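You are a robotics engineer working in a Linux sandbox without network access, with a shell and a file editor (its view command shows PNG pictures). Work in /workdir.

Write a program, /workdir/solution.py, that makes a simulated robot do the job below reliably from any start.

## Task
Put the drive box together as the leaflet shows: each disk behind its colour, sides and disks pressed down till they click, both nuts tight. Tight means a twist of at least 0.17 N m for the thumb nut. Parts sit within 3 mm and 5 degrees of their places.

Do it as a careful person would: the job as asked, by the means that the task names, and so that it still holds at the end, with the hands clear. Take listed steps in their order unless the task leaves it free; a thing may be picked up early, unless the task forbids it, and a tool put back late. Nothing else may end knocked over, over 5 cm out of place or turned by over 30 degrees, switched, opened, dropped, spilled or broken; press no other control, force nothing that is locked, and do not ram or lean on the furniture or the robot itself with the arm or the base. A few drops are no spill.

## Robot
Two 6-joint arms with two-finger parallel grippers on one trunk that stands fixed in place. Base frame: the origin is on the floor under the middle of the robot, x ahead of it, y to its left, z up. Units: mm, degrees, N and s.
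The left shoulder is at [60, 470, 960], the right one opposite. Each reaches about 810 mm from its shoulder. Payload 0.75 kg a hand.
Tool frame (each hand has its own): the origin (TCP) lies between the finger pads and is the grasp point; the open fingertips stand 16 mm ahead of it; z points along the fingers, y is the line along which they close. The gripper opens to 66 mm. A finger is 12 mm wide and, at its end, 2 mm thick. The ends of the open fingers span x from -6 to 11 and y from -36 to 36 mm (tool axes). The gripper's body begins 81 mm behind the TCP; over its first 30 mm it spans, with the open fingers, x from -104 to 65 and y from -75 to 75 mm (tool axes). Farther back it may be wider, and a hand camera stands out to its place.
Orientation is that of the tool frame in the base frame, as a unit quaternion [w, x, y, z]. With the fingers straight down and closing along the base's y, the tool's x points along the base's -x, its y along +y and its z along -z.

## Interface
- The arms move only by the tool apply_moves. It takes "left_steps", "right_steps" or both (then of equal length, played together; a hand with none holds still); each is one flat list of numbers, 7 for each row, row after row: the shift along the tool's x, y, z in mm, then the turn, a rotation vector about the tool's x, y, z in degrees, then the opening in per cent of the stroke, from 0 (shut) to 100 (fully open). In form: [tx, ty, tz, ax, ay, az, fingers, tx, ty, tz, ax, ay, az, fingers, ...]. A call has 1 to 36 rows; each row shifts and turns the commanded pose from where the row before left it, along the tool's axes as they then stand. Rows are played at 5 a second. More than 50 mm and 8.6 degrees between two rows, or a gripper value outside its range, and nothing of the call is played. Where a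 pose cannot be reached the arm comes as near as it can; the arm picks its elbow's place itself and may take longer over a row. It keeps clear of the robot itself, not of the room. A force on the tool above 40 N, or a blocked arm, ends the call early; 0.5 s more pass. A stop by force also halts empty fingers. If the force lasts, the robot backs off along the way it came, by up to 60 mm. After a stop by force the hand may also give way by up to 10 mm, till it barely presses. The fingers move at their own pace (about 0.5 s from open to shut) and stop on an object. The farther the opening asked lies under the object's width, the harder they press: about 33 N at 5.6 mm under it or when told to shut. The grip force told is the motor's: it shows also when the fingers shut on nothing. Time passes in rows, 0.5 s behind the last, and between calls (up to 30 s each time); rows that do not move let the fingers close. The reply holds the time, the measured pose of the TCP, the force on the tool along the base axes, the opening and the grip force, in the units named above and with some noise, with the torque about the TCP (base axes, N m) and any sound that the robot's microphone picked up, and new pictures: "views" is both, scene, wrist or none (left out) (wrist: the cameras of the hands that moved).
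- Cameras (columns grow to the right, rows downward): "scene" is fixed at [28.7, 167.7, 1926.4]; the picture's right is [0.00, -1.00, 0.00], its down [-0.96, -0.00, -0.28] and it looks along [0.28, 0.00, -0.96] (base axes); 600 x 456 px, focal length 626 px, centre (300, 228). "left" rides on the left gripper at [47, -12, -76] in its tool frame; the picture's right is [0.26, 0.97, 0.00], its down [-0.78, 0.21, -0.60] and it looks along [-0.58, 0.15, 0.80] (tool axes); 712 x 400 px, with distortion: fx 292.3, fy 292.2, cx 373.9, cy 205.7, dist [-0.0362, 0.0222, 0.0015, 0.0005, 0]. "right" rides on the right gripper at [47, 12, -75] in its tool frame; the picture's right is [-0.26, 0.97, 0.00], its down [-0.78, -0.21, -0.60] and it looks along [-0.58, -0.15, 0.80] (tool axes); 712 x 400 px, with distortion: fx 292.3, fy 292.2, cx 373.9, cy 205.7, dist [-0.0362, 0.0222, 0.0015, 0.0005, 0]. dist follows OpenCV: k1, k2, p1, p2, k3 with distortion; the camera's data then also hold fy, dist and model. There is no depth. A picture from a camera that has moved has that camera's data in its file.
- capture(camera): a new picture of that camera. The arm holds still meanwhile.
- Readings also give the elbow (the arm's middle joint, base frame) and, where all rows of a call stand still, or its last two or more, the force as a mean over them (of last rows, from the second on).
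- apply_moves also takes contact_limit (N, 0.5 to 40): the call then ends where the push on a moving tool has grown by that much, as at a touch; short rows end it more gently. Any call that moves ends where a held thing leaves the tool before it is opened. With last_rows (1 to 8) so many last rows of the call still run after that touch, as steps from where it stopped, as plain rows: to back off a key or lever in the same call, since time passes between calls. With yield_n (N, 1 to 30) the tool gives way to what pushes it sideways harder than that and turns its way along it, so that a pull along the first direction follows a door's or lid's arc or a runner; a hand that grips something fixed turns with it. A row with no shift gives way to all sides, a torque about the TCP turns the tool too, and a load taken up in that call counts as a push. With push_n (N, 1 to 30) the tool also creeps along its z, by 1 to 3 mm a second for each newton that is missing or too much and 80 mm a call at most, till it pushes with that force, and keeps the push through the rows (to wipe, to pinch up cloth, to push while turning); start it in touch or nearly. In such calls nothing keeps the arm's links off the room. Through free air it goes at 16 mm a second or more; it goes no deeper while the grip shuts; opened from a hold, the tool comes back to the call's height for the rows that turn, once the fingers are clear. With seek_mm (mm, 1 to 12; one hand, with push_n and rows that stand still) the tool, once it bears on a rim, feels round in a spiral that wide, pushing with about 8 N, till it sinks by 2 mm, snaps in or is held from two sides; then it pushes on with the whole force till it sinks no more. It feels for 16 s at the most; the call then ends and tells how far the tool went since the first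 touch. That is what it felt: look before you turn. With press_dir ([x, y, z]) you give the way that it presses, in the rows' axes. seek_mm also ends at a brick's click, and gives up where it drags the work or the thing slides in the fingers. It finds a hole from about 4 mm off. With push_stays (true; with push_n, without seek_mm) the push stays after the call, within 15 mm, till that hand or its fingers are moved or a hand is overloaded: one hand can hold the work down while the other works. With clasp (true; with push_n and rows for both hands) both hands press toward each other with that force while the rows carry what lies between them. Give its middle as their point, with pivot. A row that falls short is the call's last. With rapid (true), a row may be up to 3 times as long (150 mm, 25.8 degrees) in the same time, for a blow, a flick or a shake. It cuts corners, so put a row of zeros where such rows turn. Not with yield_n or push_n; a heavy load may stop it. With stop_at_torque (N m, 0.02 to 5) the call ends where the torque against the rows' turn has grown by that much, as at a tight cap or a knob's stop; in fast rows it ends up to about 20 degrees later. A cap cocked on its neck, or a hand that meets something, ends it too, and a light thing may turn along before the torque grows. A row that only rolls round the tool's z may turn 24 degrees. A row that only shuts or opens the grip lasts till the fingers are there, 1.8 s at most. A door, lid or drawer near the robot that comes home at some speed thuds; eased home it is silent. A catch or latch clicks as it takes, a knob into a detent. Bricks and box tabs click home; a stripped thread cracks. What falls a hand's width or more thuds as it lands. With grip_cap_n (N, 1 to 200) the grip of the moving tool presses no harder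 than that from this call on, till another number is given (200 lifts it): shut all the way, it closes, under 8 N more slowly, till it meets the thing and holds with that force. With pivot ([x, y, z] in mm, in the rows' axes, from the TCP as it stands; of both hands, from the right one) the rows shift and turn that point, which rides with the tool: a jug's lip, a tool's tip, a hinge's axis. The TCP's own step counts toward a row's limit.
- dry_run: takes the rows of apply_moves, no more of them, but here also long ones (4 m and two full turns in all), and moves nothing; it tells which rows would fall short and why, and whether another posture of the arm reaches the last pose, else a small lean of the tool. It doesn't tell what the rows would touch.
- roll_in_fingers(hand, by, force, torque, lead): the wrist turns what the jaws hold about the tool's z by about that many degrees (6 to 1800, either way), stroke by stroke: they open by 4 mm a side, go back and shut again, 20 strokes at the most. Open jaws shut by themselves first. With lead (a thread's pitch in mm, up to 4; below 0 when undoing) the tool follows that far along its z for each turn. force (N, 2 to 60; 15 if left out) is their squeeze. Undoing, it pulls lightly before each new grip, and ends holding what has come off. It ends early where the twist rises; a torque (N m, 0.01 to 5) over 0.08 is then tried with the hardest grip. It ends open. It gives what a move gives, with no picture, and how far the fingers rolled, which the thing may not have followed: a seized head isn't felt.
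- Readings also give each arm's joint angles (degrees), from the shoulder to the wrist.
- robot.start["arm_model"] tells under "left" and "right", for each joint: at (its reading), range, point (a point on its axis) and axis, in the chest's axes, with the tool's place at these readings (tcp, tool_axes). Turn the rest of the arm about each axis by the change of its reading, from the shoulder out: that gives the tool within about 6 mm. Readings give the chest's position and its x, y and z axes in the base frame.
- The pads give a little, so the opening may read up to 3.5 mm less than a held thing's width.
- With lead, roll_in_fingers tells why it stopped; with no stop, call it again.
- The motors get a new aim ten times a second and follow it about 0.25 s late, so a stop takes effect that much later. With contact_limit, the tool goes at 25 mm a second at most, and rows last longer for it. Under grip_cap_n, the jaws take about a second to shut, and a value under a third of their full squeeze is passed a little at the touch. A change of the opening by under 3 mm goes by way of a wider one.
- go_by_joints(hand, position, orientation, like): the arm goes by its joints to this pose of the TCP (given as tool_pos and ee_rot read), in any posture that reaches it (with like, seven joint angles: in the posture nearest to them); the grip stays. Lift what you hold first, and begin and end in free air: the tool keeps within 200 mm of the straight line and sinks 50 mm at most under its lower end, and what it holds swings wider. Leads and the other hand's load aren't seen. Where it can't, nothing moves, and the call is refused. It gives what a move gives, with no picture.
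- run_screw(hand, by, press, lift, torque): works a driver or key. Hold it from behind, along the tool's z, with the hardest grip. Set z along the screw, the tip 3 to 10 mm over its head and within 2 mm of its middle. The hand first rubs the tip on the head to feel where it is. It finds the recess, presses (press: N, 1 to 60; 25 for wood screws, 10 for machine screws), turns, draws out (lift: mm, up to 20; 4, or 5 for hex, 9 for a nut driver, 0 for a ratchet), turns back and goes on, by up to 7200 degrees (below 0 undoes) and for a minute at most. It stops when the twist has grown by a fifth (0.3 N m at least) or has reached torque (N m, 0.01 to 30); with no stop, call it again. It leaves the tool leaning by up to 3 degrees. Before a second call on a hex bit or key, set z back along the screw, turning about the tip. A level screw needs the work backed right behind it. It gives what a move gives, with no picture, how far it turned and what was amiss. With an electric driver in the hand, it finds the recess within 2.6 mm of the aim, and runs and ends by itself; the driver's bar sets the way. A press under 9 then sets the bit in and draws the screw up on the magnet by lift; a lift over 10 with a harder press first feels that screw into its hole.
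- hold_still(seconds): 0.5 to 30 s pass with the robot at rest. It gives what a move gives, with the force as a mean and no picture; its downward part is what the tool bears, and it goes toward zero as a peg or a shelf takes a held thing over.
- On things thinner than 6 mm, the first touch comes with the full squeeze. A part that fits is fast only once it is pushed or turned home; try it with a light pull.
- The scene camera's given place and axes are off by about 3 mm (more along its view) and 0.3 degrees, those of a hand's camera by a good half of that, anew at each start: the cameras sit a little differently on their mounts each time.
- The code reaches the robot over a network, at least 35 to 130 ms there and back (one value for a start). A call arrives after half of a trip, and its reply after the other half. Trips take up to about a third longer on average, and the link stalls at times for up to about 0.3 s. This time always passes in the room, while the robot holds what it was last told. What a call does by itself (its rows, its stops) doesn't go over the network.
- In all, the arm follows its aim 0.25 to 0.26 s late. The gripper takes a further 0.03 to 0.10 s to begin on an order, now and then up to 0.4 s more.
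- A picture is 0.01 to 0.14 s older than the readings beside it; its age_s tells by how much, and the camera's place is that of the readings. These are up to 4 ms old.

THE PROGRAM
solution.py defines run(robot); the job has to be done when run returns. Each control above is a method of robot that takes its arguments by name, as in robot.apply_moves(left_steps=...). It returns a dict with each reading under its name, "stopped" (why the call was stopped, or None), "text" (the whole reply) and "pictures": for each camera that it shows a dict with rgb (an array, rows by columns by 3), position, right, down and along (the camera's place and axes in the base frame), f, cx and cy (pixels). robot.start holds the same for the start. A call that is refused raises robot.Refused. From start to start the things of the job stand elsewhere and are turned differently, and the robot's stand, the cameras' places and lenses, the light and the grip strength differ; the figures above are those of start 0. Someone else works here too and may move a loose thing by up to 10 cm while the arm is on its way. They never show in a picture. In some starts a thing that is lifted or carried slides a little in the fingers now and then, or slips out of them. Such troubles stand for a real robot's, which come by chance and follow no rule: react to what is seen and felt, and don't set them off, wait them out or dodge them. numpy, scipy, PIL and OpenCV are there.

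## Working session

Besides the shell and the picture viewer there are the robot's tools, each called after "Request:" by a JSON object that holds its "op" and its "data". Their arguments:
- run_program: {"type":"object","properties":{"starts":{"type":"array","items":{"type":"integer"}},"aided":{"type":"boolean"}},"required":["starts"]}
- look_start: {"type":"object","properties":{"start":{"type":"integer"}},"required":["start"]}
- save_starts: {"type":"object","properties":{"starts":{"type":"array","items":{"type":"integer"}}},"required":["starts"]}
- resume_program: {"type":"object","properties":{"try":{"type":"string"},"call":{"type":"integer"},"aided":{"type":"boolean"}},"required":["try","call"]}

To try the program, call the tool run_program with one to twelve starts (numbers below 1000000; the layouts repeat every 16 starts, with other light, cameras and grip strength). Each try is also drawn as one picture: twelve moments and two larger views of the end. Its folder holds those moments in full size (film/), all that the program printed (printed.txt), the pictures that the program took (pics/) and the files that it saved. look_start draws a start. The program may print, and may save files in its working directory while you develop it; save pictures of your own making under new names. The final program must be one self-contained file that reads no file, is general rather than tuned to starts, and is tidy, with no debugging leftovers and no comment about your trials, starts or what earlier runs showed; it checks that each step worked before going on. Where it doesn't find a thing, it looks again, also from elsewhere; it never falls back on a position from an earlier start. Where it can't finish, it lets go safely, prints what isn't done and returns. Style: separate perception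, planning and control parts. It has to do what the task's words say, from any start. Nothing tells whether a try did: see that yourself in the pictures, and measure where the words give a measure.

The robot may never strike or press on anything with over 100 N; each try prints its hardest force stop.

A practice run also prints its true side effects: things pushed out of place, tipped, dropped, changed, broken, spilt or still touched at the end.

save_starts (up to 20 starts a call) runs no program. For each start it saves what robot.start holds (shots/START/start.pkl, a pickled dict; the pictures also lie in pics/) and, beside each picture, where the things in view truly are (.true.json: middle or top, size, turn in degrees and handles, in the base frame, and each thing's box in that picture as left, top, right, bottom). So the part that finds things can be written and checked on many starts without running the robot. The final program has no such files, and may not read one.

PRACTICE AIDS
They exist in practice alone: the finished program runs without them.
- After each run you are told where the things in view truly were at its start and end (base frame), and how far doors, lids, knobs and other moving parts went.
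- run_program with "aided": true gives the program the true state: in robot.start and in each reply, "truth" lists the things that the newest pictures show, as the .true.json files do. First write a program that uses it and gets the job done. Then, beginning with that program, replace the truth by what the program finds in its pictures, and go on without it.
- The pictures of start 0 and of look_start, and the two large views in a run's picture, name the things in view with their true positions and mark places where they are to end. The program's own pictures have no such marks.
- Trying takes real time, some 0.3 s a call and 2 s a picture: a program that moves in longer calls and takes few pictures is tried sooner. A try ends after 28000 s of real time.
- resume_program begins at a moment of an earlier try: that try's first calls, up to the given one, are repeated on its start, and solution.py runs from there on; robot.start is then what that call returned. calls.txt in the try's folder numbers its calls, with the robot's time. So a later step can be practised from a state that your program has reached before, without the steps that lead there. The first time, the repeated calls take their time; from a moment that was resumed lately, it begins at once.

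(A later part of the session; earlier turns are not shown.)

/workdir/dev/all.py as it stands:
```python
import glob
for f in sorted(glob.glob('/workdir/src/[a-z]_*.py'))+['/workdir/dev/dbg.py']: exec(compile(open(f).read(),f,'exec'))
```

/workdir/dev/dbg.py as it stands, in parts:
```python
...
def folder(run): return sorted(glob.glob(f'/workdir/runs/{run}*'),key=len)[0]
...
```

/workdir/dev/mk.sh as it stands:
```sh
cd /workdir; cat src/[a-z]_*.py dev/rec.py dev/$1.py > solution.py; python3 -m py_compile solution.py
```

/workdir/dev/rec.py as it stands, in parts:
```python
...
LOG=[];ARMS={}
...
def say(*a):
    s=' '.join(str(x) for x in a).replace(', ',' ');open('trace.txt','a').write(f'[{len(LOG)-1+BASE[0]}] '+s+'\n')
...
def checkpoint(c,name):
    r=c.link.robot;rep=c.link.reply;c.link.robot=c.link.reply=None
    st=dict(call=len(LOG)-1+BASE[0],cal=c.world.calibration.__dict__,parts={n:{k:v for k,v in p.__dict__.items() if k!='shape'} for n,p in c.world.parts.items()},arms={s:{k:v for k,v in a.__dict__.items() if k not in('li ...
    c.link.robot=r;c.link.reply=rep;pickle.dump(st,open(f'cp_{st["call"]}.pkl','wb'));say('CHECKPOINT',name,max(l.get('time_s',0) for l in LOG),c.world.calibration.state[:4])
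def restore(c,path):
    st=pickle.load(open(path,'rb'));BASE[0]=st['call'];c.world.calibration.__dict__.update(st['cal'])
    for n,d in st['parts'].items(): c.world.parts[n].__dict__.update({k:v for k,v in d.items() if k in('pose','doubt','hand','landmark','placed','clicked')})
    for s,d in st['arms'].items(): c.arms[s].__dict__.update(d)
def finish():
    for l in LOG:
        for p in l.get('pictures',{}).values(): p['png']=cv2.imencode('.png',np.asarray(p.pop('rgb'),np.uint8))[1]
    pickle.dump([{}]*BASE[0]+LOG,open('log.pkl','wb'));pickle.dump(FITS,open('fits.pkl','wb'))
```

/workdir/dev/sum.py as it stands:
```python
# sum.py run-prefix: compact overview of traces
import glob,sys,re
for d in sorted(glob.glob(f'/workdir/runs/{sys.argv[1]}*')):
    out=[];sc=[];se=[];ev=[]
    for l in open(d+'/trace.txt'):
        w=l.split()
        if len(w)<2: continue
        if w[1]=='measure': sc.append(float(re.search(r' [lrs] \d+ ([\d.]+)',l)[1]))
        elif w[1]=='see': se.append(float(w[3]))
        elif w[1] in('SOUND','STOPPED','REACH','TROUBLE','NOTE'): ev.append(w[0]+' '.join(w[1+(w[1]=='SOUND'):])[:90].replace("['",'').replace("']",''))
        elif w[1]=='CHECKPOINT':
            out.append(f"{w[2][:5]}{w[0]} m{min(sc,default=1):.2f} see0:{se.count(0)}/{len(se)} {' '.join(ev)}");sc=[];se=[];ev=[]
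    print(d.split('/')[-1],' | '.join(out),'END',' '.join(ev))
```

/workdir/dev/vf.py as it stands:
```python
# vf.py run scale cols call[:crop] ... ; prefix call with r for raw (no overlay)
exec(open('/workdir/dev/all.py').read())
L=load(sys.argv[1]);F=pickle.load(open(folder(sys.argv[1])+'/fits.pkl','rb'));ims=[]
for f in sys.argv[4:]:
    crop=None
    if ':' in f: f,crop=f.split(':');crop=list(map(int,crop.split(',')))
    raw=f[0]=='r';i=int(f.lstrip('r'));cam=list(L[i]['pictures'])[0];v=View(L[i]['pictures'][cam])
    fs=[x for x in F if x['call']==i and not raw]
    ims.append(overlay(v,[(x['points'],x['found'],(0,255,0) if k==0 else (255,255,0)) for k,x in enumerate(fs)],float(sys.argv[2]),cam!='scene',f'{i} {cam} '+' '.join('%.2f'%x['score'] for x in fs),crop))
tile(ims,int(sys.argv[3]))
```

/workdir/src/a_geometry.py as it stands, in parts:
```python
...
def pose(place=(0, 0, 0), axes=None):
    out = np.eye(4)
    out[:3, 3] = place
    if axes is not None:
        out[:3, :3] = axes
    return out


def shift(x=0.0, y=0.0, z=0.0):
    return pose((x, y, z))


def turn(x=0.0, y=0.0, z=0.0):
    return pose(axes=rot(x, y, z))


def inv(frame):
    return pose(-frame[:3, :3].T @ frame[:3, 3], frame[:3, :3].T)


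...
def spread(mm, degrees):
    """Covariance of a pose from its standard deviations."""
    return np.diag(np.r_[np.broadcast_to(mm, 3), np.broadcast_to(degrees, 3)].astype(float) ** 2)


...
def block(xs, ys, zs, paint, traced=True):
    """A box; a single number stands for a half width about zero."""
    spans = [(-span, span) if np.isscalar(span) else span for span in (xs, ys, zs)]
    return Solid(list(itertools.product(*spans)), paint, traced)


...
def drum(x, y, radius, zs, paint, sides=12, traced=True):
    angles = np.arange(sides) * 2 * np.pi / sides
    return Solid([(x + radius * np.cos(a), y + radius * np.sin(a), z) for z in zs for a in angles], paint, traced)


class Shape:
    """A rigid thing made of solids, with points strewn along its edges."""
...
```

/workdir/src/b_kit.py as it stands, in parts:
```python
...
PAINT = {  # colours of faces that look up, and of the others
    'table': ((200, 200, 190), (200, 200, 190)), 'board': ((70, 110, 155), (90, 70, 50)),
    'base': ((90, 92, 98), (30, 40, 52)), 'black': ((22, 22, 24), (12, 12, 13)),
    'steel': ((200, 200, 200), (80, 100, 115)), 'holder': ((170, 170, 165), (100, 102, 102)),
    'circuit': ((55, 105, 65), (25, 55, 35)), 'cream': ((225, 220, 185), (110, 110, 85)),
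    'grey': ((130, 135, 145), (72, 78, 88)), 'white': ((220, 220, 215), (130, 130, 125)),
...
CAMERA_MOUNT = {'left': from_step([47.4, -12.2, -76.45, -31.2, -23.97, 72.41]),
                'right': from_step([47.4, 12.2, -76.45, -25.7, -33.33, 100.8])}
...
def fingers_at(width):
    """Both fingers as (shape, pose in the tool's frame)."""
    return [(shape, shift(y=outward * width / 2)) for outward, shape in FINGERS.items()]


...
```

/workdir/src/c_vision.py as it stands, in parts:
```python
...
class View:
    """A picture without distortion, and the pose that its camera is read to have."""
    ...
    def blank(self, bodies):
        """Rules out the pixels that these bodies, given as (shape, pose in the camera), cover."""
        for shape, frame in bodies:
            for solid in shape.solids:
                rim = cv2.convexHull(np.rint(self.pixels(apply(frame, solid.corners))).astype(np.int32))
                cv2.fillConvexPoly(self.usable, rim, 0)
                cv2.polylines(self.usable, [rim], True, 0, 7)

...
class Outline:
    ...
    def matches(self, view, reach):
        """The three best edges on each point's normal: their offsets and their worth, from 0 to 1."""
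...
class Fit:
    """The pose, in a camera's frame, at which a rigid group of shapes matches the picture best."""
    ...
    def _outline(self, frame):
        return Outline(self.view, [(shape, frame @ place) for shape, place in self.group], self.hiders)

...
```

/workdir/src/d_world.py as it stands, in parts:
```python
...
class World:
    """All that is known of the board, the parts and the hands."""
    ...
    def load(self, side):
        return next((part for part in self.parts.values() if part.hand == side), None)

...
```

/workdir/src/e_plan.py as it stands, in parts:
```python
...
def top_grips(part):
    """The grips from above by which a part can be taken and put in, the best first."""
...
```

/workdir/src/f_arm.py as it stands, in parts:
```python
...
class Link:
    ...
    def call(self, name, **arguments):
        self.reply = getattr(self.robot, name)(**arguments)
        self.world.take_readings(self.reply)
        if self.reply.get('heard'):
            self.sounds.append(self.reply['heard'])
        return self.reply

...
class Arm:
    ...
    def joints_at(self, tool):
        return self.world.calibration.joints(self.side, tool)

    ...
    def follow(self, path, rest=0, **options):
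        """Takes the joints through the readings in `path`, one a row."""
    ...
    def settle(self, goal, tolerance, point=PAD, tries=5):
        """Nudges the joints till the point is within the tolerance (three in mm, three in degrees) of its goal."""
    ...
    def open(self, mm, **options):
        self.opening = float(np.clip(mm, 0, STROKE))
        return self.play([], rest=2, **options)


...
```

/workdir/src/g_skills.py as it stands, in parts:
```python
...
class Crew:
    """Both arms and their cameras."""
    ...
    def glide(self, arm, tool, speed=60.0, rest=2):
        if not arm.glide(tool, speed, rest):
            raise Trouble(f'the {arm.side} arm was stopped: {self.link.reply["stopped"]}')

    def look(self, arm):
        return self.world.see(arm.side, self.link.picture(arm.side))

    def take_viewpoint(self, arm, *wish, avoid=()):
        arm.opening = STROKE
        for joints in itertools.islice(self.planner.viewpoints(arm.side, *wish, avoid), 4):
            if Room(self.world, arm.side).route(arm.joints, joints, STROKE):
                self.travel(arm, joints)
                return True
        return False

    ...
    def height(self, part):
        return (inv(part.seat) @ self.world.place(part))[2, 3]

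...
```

```bash
cd /workdir; python3 dev/sum.py 012; sed -n '/measure lid/,$p' runs/012_start0/trace.txt | grep -v see | cut -c1-150 | awk 'NR<3||NR>4' | grep -v "tip"
```

```text
012_start0 lid[427] m0.41 see0:0/8 [347]NOTE press rear panel [356]NOTE press front panel [365]NOTE press red disk [368]snap [370]NOTE press yellow disk [379]NOTE press green disk [388]NOTE press blue disk | nut[442] m0.00 see0:0/3 [433]NOTE 0 133.08513688149293 -176.91486311850707 END 
[403] measure lid l 403 0.74 261 step [-0.2 2.2 4.5 1.1 1.3 0.2] off [-4.7 279.8 -123.0 -0.1 1.9 90.2] ([-1.5 -0.0 -2.0] 0)
[403] measure lid l 403 0.51 326 step [0.1 -1.5 3.3 0.5 0.7 -0.0] off [31.5 280.1 -124.2 -0.2 1.0 90.0] ([-37.6 -0.3 -0.8] 0)
[405] measure lid l 405 0.66 317 step [-0.1 -0.0 0.8 0.2 -0.2 0.1] off [-4.6 279.7 -122.2 0.2 1.9 90.3] ([-1.6 0.1 -2.8] 0)
[410]  mv l [-5.0 279.7 -63.9 0.1 1.8 90.6] w 15.2 F [0 0 -7] Mz 0.05
[411]  mv l [-6.0 279.3 13.8 0.0 1.9 90.5] w 15.2 F [1 -1 -6] Mz 0.04
[412]  mv l [0.1 -0.3 47.6 -0.1 0.1 -0.1] w 15.2 F [-8 6 -3] Mz 0.01
[415] measure lid r 414 0.7 253 step [0.2 0.8 -6.7 -1.3 -1.8 -1.3] off [0.7 0.0 41.2 -1.3 -1.7 -1.6] ([-0.4 -1.3 -0.2] 2)
[415] measure lid l 415 0.72 204 step [-0.5 -0.4 -0.1 -0.0 0.4 0.3] off [0.2 -0.4 41.1 -1.3 -1.2 -1.3] ([0.0 -0.8 -0.1] 2)
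[416]  mv l [-0.9 0.5 22.8 0.1 0.0 -0.1] w 15.2 F [-1 0 0] Mz 0.01
[418] measure lid r 417 0.67 260 step [0.1 0.3 0.3 -0.0 -0.3 -0.2] off [-1.0 0.7 23.0 0.1 -0.3 -0.3] ([0.0 -0.7 -1.0] 1)
[418] measure lid l 418 0.7 204 step [-0.1 -0.3 -0.3 0.0 0.3 0.2] off [-1.1 0.4 22.7 0.1 0.1 -0.1] ([0.1 -0.4 -0.7] 1)
[419]  mv l [-0.9 -0.0 16.8 0.2 0.1 -0.1] w 15.2 F [2 -1 1] Mz -0.02
[420]  mv l [-0.4 -0.1 16.7 0.1 0.1 0.1] w 15.2 F [1 0 -3] Mz 0.01
[421]  mv l [0.0 -0.6 5.0 0.1 0.1 -0.4] w 15.2 F [0 0 2] Mz -0.11
[422]  mv l [-0.2 -0.3 0.4 0.1 0.1 -0.3] w 15.2 F [1 -1 3] Mz -0.05
[423]  mv l [-0.2 -0.3 0.3 0.1 0.1 -0.2] w 18.3 F [0 0 0] Mz -0.01
[426] measure lid l 426 0.74 324 step [0.3 -0.6 0.2 0.3 0.8 0.6] off [0.3 -0.6 0.2 0.3 0.8 0.6] ([-0.4 -0.3 -0.2] 0)
[427] measure lid r 427 0.81 273 step [-0.0 0.1 -0.3 -0.2 -0.5 -0.1] off [0.3 -0.5 -0.0 0.1 0.3 0.5] ([-0.3 -0.5 0.0] 0)
[427] CHECKPOINT lid in 786.1 [421.79 225.05 752.15   0.08]
[433] measure left nut l 433 0.39 43 step [0.0 0.0 0.0 0.0 0.0 0.0] off [-105.0 -260.0 -139.5 0.0 0.0 0.0] ([-6.0 3.0 12.0] 0)
[433] measure left nut l 433 0.77 64 step [0.0 0.6 0.1 -0.0 -0.1 0.0] off [-110.0 -256.9 -127.4 -0.0 -0.1 0.0] ([-1.0 -0.1 -0.2] 0)
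[433] measure left nut l 433 0.68 13 step [-2.3 -0.7 -0.1 -0.0 -0.0 -0.0] off [125.2 -368.2 -127.6 -0.0 -0.0 -0.0] ([-256.2 23.2 0.1] 0)
[433] measure left nut l 433 0.0 13 step [0.0 0.0 0.0 0.0 0.0 0.0] off [152.5 -380.0 -139.5 0.0 0.0 0.0] ([-283.5 35.0 12.0] 0)
[433] NOTE 0 133.08513688149293 -176.91486311850707
[435] measure left nut l 435 0.78 73 step [0.2 -0.0 0.4 0.1 -0.4 0.1] off [-109.9 -257.1 -127.0 -0.1 -0.4 -58.0] ([-1.1 0.0 -0.5] 0)
[439]  mv l [-109.7 -257.1 -76.8 0.1 -0.4 -57.8] w 22.2 F [0 -2 -5] Mz -0.04
[440]  mv l [-70.0 246.9 118.8 10.5 -0.6 169.1] w 21.4 F [2 -2 -4] Mz -0.01
[441]  mv l [-1.0 1.1 35.4 0.1 0.3 0.3] w 21.4 F [6 -3 0] Mz -0.03
[442] measure left nut l 442 0.65 61 step [2.9 0.6 -2.9 1.5 -5.0 0.3] off [2.0 1.5 32.5 1.5 -4.7 0.5] ([0.9 -2.1 3.0] 1)
[442] CHECKPOINT nut over 826.8 [421.62 224.85 752.14   0.08]
```

```bash
cd /workdir && python3 dev/vf.py 012 1.6 2 405:100,120,560,400 414:130,120,590,400 && cp pics/a.png pics/b.png; python3 dev/vf.py 012 4 3 435:270,260,392,360 442:270,210,392,310 r442:270,210,392,310; python3 -c "
import cv2,numpy as np;a=cv2.imread('pics/a.png');cv2.imwrite('pics/a.png',np.vstack([cv2.imread('pics/b.png')[:,:a.shape[1]],a]))"
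```

```text
(no output)
```

View /workdir/pics/a.png

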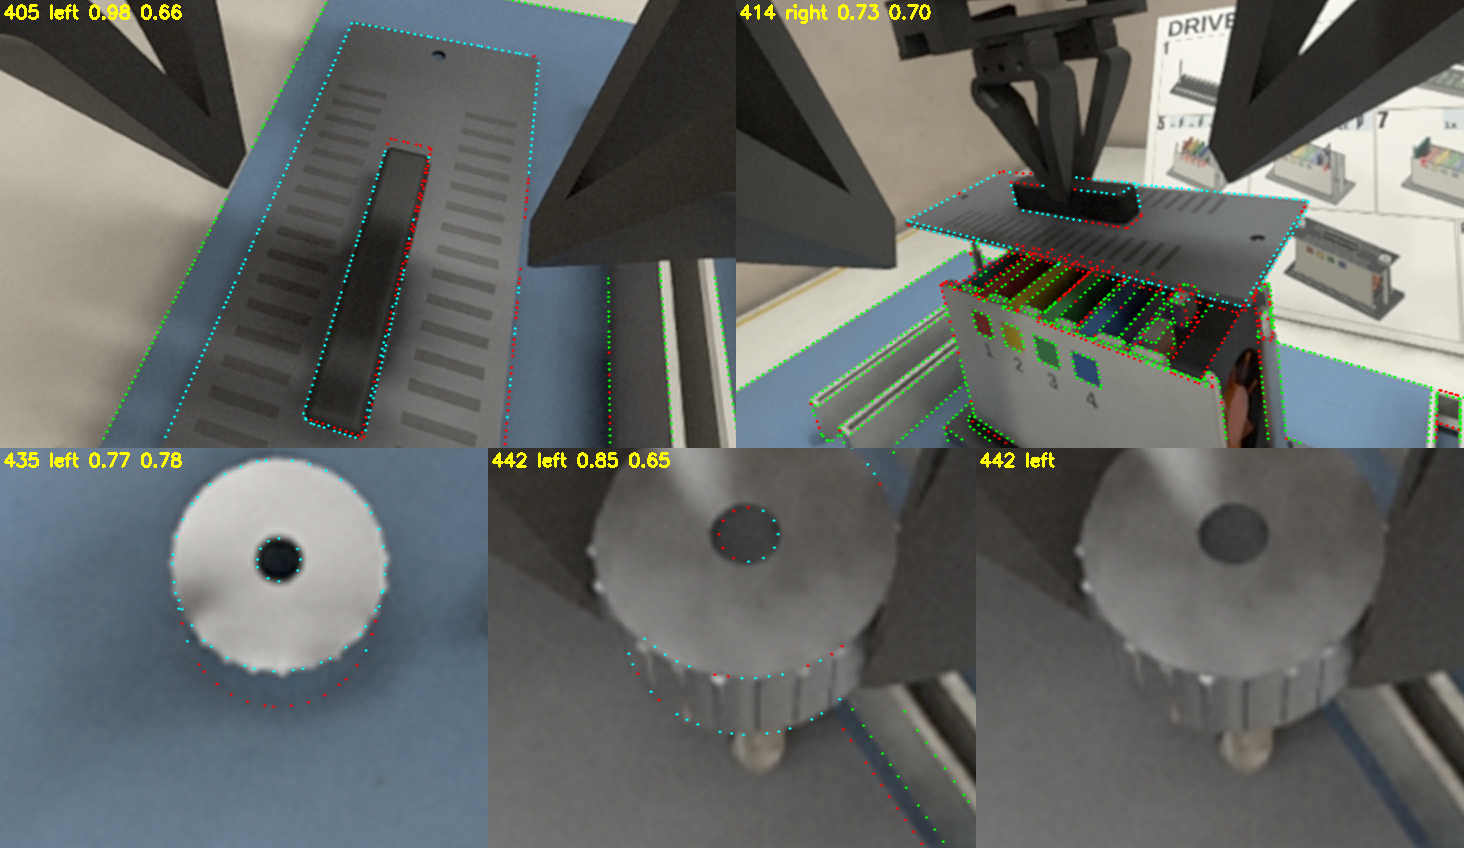

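```bash
cd /workdir && cat > dev/tune.py <<'E'
def tune(make,p,cases,steps):
    """cases: (view, frame, cov, hiders); maximises closeness of model edges to picture edges"""
    def val(p):
        sh=make(*p);tot=0
        for v,f,c,h in cases:
            F=Fit(v,[(sh,np.eye(4))],f,c,h);o=F._outline(F.frame);pl,w=o.matches(v,3)
            tot+=np.average((w*np.exp(-.5*(pl/.7)**2)).max(1),weights=o.weight)
        return tot/len(cases)
    p=np.array(p,float);b=val(p);print('start',round(b,3))
    for s in steps:
        for i in range(len(p)):
            for d in(s,-s):
                while True:
                    q=p.copy();q[i]+=d;x=val(q)
                    if x<=b: break
                    p,b=q,x
    print(p,round(b,3));return p
E
cat > t3.py <<'E'
exec(open('dev/all.py').read());exec(open('dev/tune.py').read())
L=load('012');F=pickle.load(open(folder('012')+'/fits.pkl','rb'));W=World()
def view(i):
    cam=list(L[i]['pictures'])[0];v=View(L[i]['pictures'][cam]);v.blank([(s,inv(CAMERA_MOUNT[cam])@p) for s,p in fingers_at(66)]);return v,next(f for f in F if f['call']==i)['frame']
cases=[]
for i,T in((403,shift(-6,279.8,0)@turn(z=90.2)),(405,shift(-6,279.8,0)@turn(z=90.2)),(426,shift(0,-.6,124.5)@turn(z=.5)),(427,shift(0,-.6,124.5)@turn(z=.5))):
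    v,f=view(i);cases.append((v,f@T,spread((.6,.6,.4),(.15,.15,.3)),[(W.board,f)]))
PAINT['handle']=((35,35,37),(18,18,19));PAINT['lid']=((85,87,92),(35,37,40))
tune(lambda a,b,c,d,e,r:Shape([block(a,b,(0,3),'lid'),block(c,d,(3,e),'handle')]+[drum(0,y,r,(1,3.05),'black') for y in(-100,100)]),[42,110,7,39,20.5,3],cases,(.5,.2))
E
python3 t3.py
cat > dev/e9.py <<'E'

def run(robot):
    LOG.append(dict(robot.start));c=Crew(robot);W=c.world;P=c.planner
    try:
        restore(c,'/workdir/runs/012_start0/cp_442.pkl');c.link.call('hold_still',seconds=.5);a=c.arms['left'];r=c.arms['right']
        nut=W.parts['left nut'];g=top_grips(nut)[0];nut.pose=inv(g.tool);hi,lo=133,-170
        at=lambda h,y:nut.seat@shift(z=h)@turn(z=y)@g.tool
        c.take_viewpoint(r,nut.seat[:3,3]+(0,0,15),200,60,70);c.look(r)
        c.glide(a,at(14,hi),20);a.settle(at(14,hi),(.5,.5,1.5,.6,.6,2),nut.pose[:3,3]);c.look(r);c.look(a)
        for h in(10,7,4,1): c.glide(a,at(h,hi),12,rest=3)
        c.look(r);checkpoint(c,'nut on')
        for k in range(3):
            for y0 in (hi,hi-100,hi-200):
                h=c.height(nut)-2.5
                a.follow([a.joints_at(at(h,y)) for y in np.linspace(y0,y0-100,14)[1:]],rest=2,stop_at_torque=.25)
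                say('NOTE',c.link.reply['left_moment'],(a.joints-a.aim).round(2))
            c.look(r);say('NOTE',[(t['centre'],t['yaw'],t['tilt']) for t in LOG[-1]['truth'] if 'nut' in t['name']][:1])
            h=c.height(nut);c.glide(a,at(h,hi-300));checkpoint(c,'stroke');a.open(32);c.look(r)
            a.follow([a.joints_at(at(h,y)) for y in np.linspace(hi-300,hi,38)],rest=2);c.look(a);a.open(0,grip_cap_n=12)
        checkpoint(c,'three')
    except Trouble as e: print(e)
    except Exception: traceback.print_exc()
    finally: finish()
E
sh dev/mk.sh e9; tail -1 runs/012_start0/calls.txt | cut -c1-100
```

```text
start 0.582
[ 41.8 110.    7.5  39.   20.3   3. ] 0.67
442 826.8 s capture
```

Request:
{"op": "resume_program", "data": {"try": "012_start0", "call": 442, "aided": true}}

```text
start 0: the program ran to its end; ended at 939 s after 49 calls; force stops 0; side effects: none; picture: runs/013_start0/film.png
truly, at the start (base frame, mm): backplane board middle [300.0, 225.0, 764.0], turned -90.0 degrees; fan cassette middle [380.0, -61.0, 802.0], turned -90.0 degrees; dust filter middle [380.0, -1.0, 802.0], turned -90.0 degrees; controller card middle [380.0, 53.0, 802.0], turned -90.0 degrees; drive box lid middle [415.0, 505.0, 762.0], turned 0.0 degrees; front side panel middle [415.0, 427.0, 807.0], turned 0.0 degrees; rear side panel middle [415.0, 378.0, 807.0], turned 0.0 degrees; red disk drive middle [500.0, -19.0, 805.0], turned -90.0 degrees; yellow disk drive middle [500.0, 65.0, 805.0], turned -90.0 degrees; green disk drive middle [500.0, -61.0, 805.0], turned -90.0 degrees; blue disk drive middle [500.0, 23.0, 805.0], turned -90.0 degrees; thumb nut middle [310.0, 68.0, 760.0], turned -86.0 degrees; thumb nut middle [290.0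, -20.0, 760.0], turned -90.0 degrees; drive box base middle [420.0, 225.0, 821.0], turned -90.0 degrees; blue job board middle [405.0, 225.0, 762.0], turned -90.0 degrees
truly, at the end (base frame, mm): fan cassette middle [421.0, 148.0, 824.0], turned -90.0 degrees; controller card middle [422.0, 172.0, 824.0], turned -90.0 degrees; drive box lid middle [423.0, 225.0, 894.0], turned -89.0 degrees; front side panel middle [386.0, 225.0, 821.0], turned -90.0 degrees; rear side panel middle [456.0, 225.0, 821.0], turned -90.0 degrees; red disk drive middle [421.0, 279.0, 822.0], turned -90.0 degrees; yellow disk drive middle [421.0, 253.0, 822.0], turned -90.0 degrees; green disk drive middle [421.0, 227.0, 822.0], turned -90.0 degrees; blue disk drive middle [421.0, 201.0, 822.0], turned -90.0 degrees; thumb nut middle [428.0, 350.0, 765.0], turned 124.0 degrees; drive box base middle [421.0, 225.0, 821.0], turned -90.0 degrees; blue job board middle [406.0, 225.0, 762.0], turned -90.0 degrees; drive box leaflet middle [706.0, 116.0, 873.0], turned -85.0 degrees
```

```bash
cd /workdir; grep -v see runs/013_start0/trace.txt | cut -c1-120
```

```text
[444]  mv r tip [-80.2 -5.8 174.0] w 65.9 F [-2 -12 1] Mz -0.03
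[446]  mv l [1.2 -0.1 16.3 -0.1 -0.1 133.1] w 21.1 F [0 -1 6] Mz 0.02
[447]  mv l [1.2 -0.1 16.3 -0.1 -0.1 133.1] w 21.1 F [0 0 5] Mz 0.03
[448]  mv l [0.7 0.1 16.4 0.1 -0.1 133.1] w 21.1 F [-3 1 3] Mz 0.01
[449]  mv l [0.8 0.2 16.3 0.2 -0.1 133.1] w 21.1 F [-4 2 5] Mz 0.02
[450]  mv l [1.2 -0.1 16.2 -0.1 -0.1 133.1] w 21.1 F [4 0 9] Mz 0.01
[451]  mv l [1.2 -0.1 16.3 -0.1 -0.1 133.0] w 21.1 F [-4 1 5] Mz 0.0
[454]  mv l [2.9 -1.6 14.2 -1.0 0.0 133.1] w 21.4 F [0 0 15] Mz -0.06
[455]  mv l [4.0 -2.4 13.5 -1.5 0.2 132.9] w 21.4 F [-1 0 16] Mz 0.0
[456]  mv l [5.1 -3.3 12.8 -1.9 0.2 133.1] w 21.4 F [1 -2 18] Mz 0.02
[457]  mv l [6.7 -4.6 11.3 -2.8 0.0 132.9] w 21.4 F [1 -2 19] Mz 0.05
[458] CHECKPOINT nut on 853.9 [421.74 224.86 752.08   0.03]
[459]  mv l [-6.9 -6.5 6.7 0.2 1.2 32.5] w 21.4 F [-10 0 0] Mz -0.02
[459] NOTE [0.0 0.12 -0.02] [-1.08  0.15  0.96 -0.77  0.32 -0.31]
[460]  mv l [-6.6 0.2 7.5 -0.2 1.2 -66.9] w 21.4 F [-5 0 6] Mz 0.02
[460] NOTE [0.2 0.28 0.02] [-0.02  0.97  0.11 -0.09  1.27 -0.6 ]
[461]  mv l [2.2 7.2 7.8 0.7 0.6 -166.4] w 21.4 F [6 0 3] Mz 0.02
[461] NOTE [0.2 0.2 0.02] [ 0.66  1.    0.07  0.69  0.34 -0.21]
[462] NOTE [([423.0 332.0 892.0] 170.0 24)]
[463]  mv l [2.1 7.2 7.7 0.0 0.9 -166.1] w 21.4 F [-6 6 2] Mz -0.01
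[463] CHECKPOINT stroke 869.6 [421.79 224.82 752.08   0.  ]
[464]  mv l [-0.3 0.8 7.6 -0.3 0.3 -166.7] w 32.4 F [-4 2 2] Mz 0.0
[466] SOUND ['thud']
[466]  mv l [0.3 2.4 7.9 -0.0 -0.1 109.2] w 32.4 F [8 -2 -1] Mz 0.04
[467]  mv l [0.2 -0.3 7.6 -0.2 -0.1 133.1] w 32.4 F [6 -2 -1] Mz 0.01
[469]  mv l [-1.0 -0.0 7.7 -0.1 -0.0 133.3] w 0.0 F [6 -2 -2] Mz -0.02
[470]  mv l [0.6 0.9 6.4 0.0 -0.2 33.4] w 0.0 F [-7 2 5] Mz 0.01
[470] NOTE [-0.15 -0.13 0.01] [-0.06 -0.18  0.71  0.2  -0.25 -0.51]
[471]  mv l [-0.7 -2.0 6.4 -0.0 -0.3 -66.8] w 0.0 F [8 -3 3] Mz 0.0
[471] NOTE [0.16 0.17 0.0] [ 0.07  1.16 -0.03  0.13 -0.24 -0.6 ]
[472]  mv l [0.5 -0.5 6.4 0.8 -0.1 -166.7] w 0.0 F [2 -1 -2] Mz 0.05
[472] NOTE [-0.17 -0.21 0.05] [-0.31  1.03  0.08  0.18 -0.01 -0.79]
[473] NOTE [([428.0 350.0 765.0] 124.0 140)]
[474]  mv l [-0.0 -0.2 6.4 0.2 -0.1 -166.8] w 0.0 F [-6 3 1] Mz 0.01
[474] CHECKPOINT stroke 896.8 [422.11 224.87 752.07   0.01]
[475]  mv l [0.1 -0.2 6.5 0.2 -0.1 -166.8] w 32.0 F [0 -1 1] Mz 0.02
[477]  mv l [0.4 1.5 7.4 -0.2 0.0 101.2] w 32.0 F [6 -2 -2] Mz 0.03
[478]  mv l [-0.3 -0.4 7.1 -0.2 -0.1 133.4] w 32.0 F [6 -2 0] Mz 0.03
[480]  mv l [-0.7 -0.2 7.1 -0.2 -0.1 133.4] w 0.0 F [7 -3 -1] Mz -0.01
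[481]  mv l [0.6 0.3 6.4 -0.2 -0.2 33.7] w 0.0 F [-7 1 5] Mz 0.03
[481] NOTE [-0.08 -0.07 0.03] [-0.06 -0.28  0.73  0.04 -0.3  -0.84]
[482]  mv l [-0.3 -0.4 6.5 0.0 0.1 -66.6] w 0.0 F [8 -3 1] Mz 0.03
[482] NOTE [0.04 -0.01 0.03] [ 0.23  1.35 -0.33  0.13  0.26 -0.66]
[483]  mv l [0.6 -0.5 6.4 0.6 -0.6 -166.9] w 0.0 F [4 -1 -2] Mz -0.02
[483] NOTE [0.03 -0.18 -0.02] [-0.11  1.03  0.1  -0.08 -0.08 -0.21]
[484] NOTE [([428.0 350.0 765.0] 124.0 140)]
[485]  mv l [-0.3 0.5 6.6 -0.2 0.4 -166.9] w 0.0 F [-7 2 2] Mz 0.0
[485] CHECKPOINT stroke 924.2 [422.39 224.98 752.06   0.04]
[486]  mv l [-0.2 0.4 6.6 -0.2 0.4 -166.9] w 32.0 F [1 -1 0] Mz 0.03
[488]  mv l [0.4 2.2 7.4 -0.4 0.0 101.6] w 32.0 F [5 -2 -1] Mz 0.0
[489]  mv l [-0.4 -0.4 7.7 -0.5 -0.0 133.5] w 32.0 F [4 -1 -1] Mz 0.01
[491]  mv l [-0.8 -0.6 7.8 -0.6 -0.0 133.6] w 0.0 F [7 -3 -1] Mz -0.02
[491] CHECKPOINT three 939.0 [422.5  225.06 752.07   0.03]
```

```bash
cd /workdir && python3 dev/vf.py 013 4 3 r445:280,200,400,320 r452:280,200,400,320 r458:280,200,400,320 r462:280,200,400,320 r465:280,200,400,320 r473:280,200,400,320; python3 - <<'E'
exec(open('/workdir/dev/all.py').read())
L=load('013')
for i in(445,452,458,462,465,468,473): print(i,[(t['name'][-3:],t['centre'],t['tilt'],t['foot_top_z']) for t in L[i]['truth'] if ('nut' in t['name'] or 'lid' in t['name']) and t['centre'][1]>100])
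E
```

```text
445 [('lid', [422.0, 225.0, 894.0], 4, [875.0, 912.0]), ('nut', [421.0, 324.0, 917.0], 1, [909.0, 925.0])]
452 [('lid', [422.0, 225.0, 894.0], 4, [875.0, 912.0]), ('nut', [422.0, 323.0, 897.0], 1, [889.0, 906.0])]
458 [('lid', [422.0, 225.0, 894.0], 4, [875.0, 912.0]), ('nut', [427.0, 320.0, 895.0], 22, [882.0, 908.0])]
462 [('lid', [423.0, 225.0, 894.0], 4, [875.0, 912.0]), ('nut', [423.0, 332.0, 892.0], 24, [878.0, 905.0])]
465 [('lid', [423.0, 225.0, 894.0], 4, [875.0, 912.0]), ('nut', [426.0, 332.0, 889.0], 45, [873.0, 905.0])]
468 [('lid', [423.0, 225.0, 894.0], 4, [875.0, 912.0]), ('nut', [428.0, 350.0, 765.0], 140, [749.0, 781.0])]
473 [('lid', [423.0, 225.0, 894.0], 4, [875.0, 912.0]), ('nut', [428.0, 350.0, 765.0], 140, [749.0, 781.0])]
```

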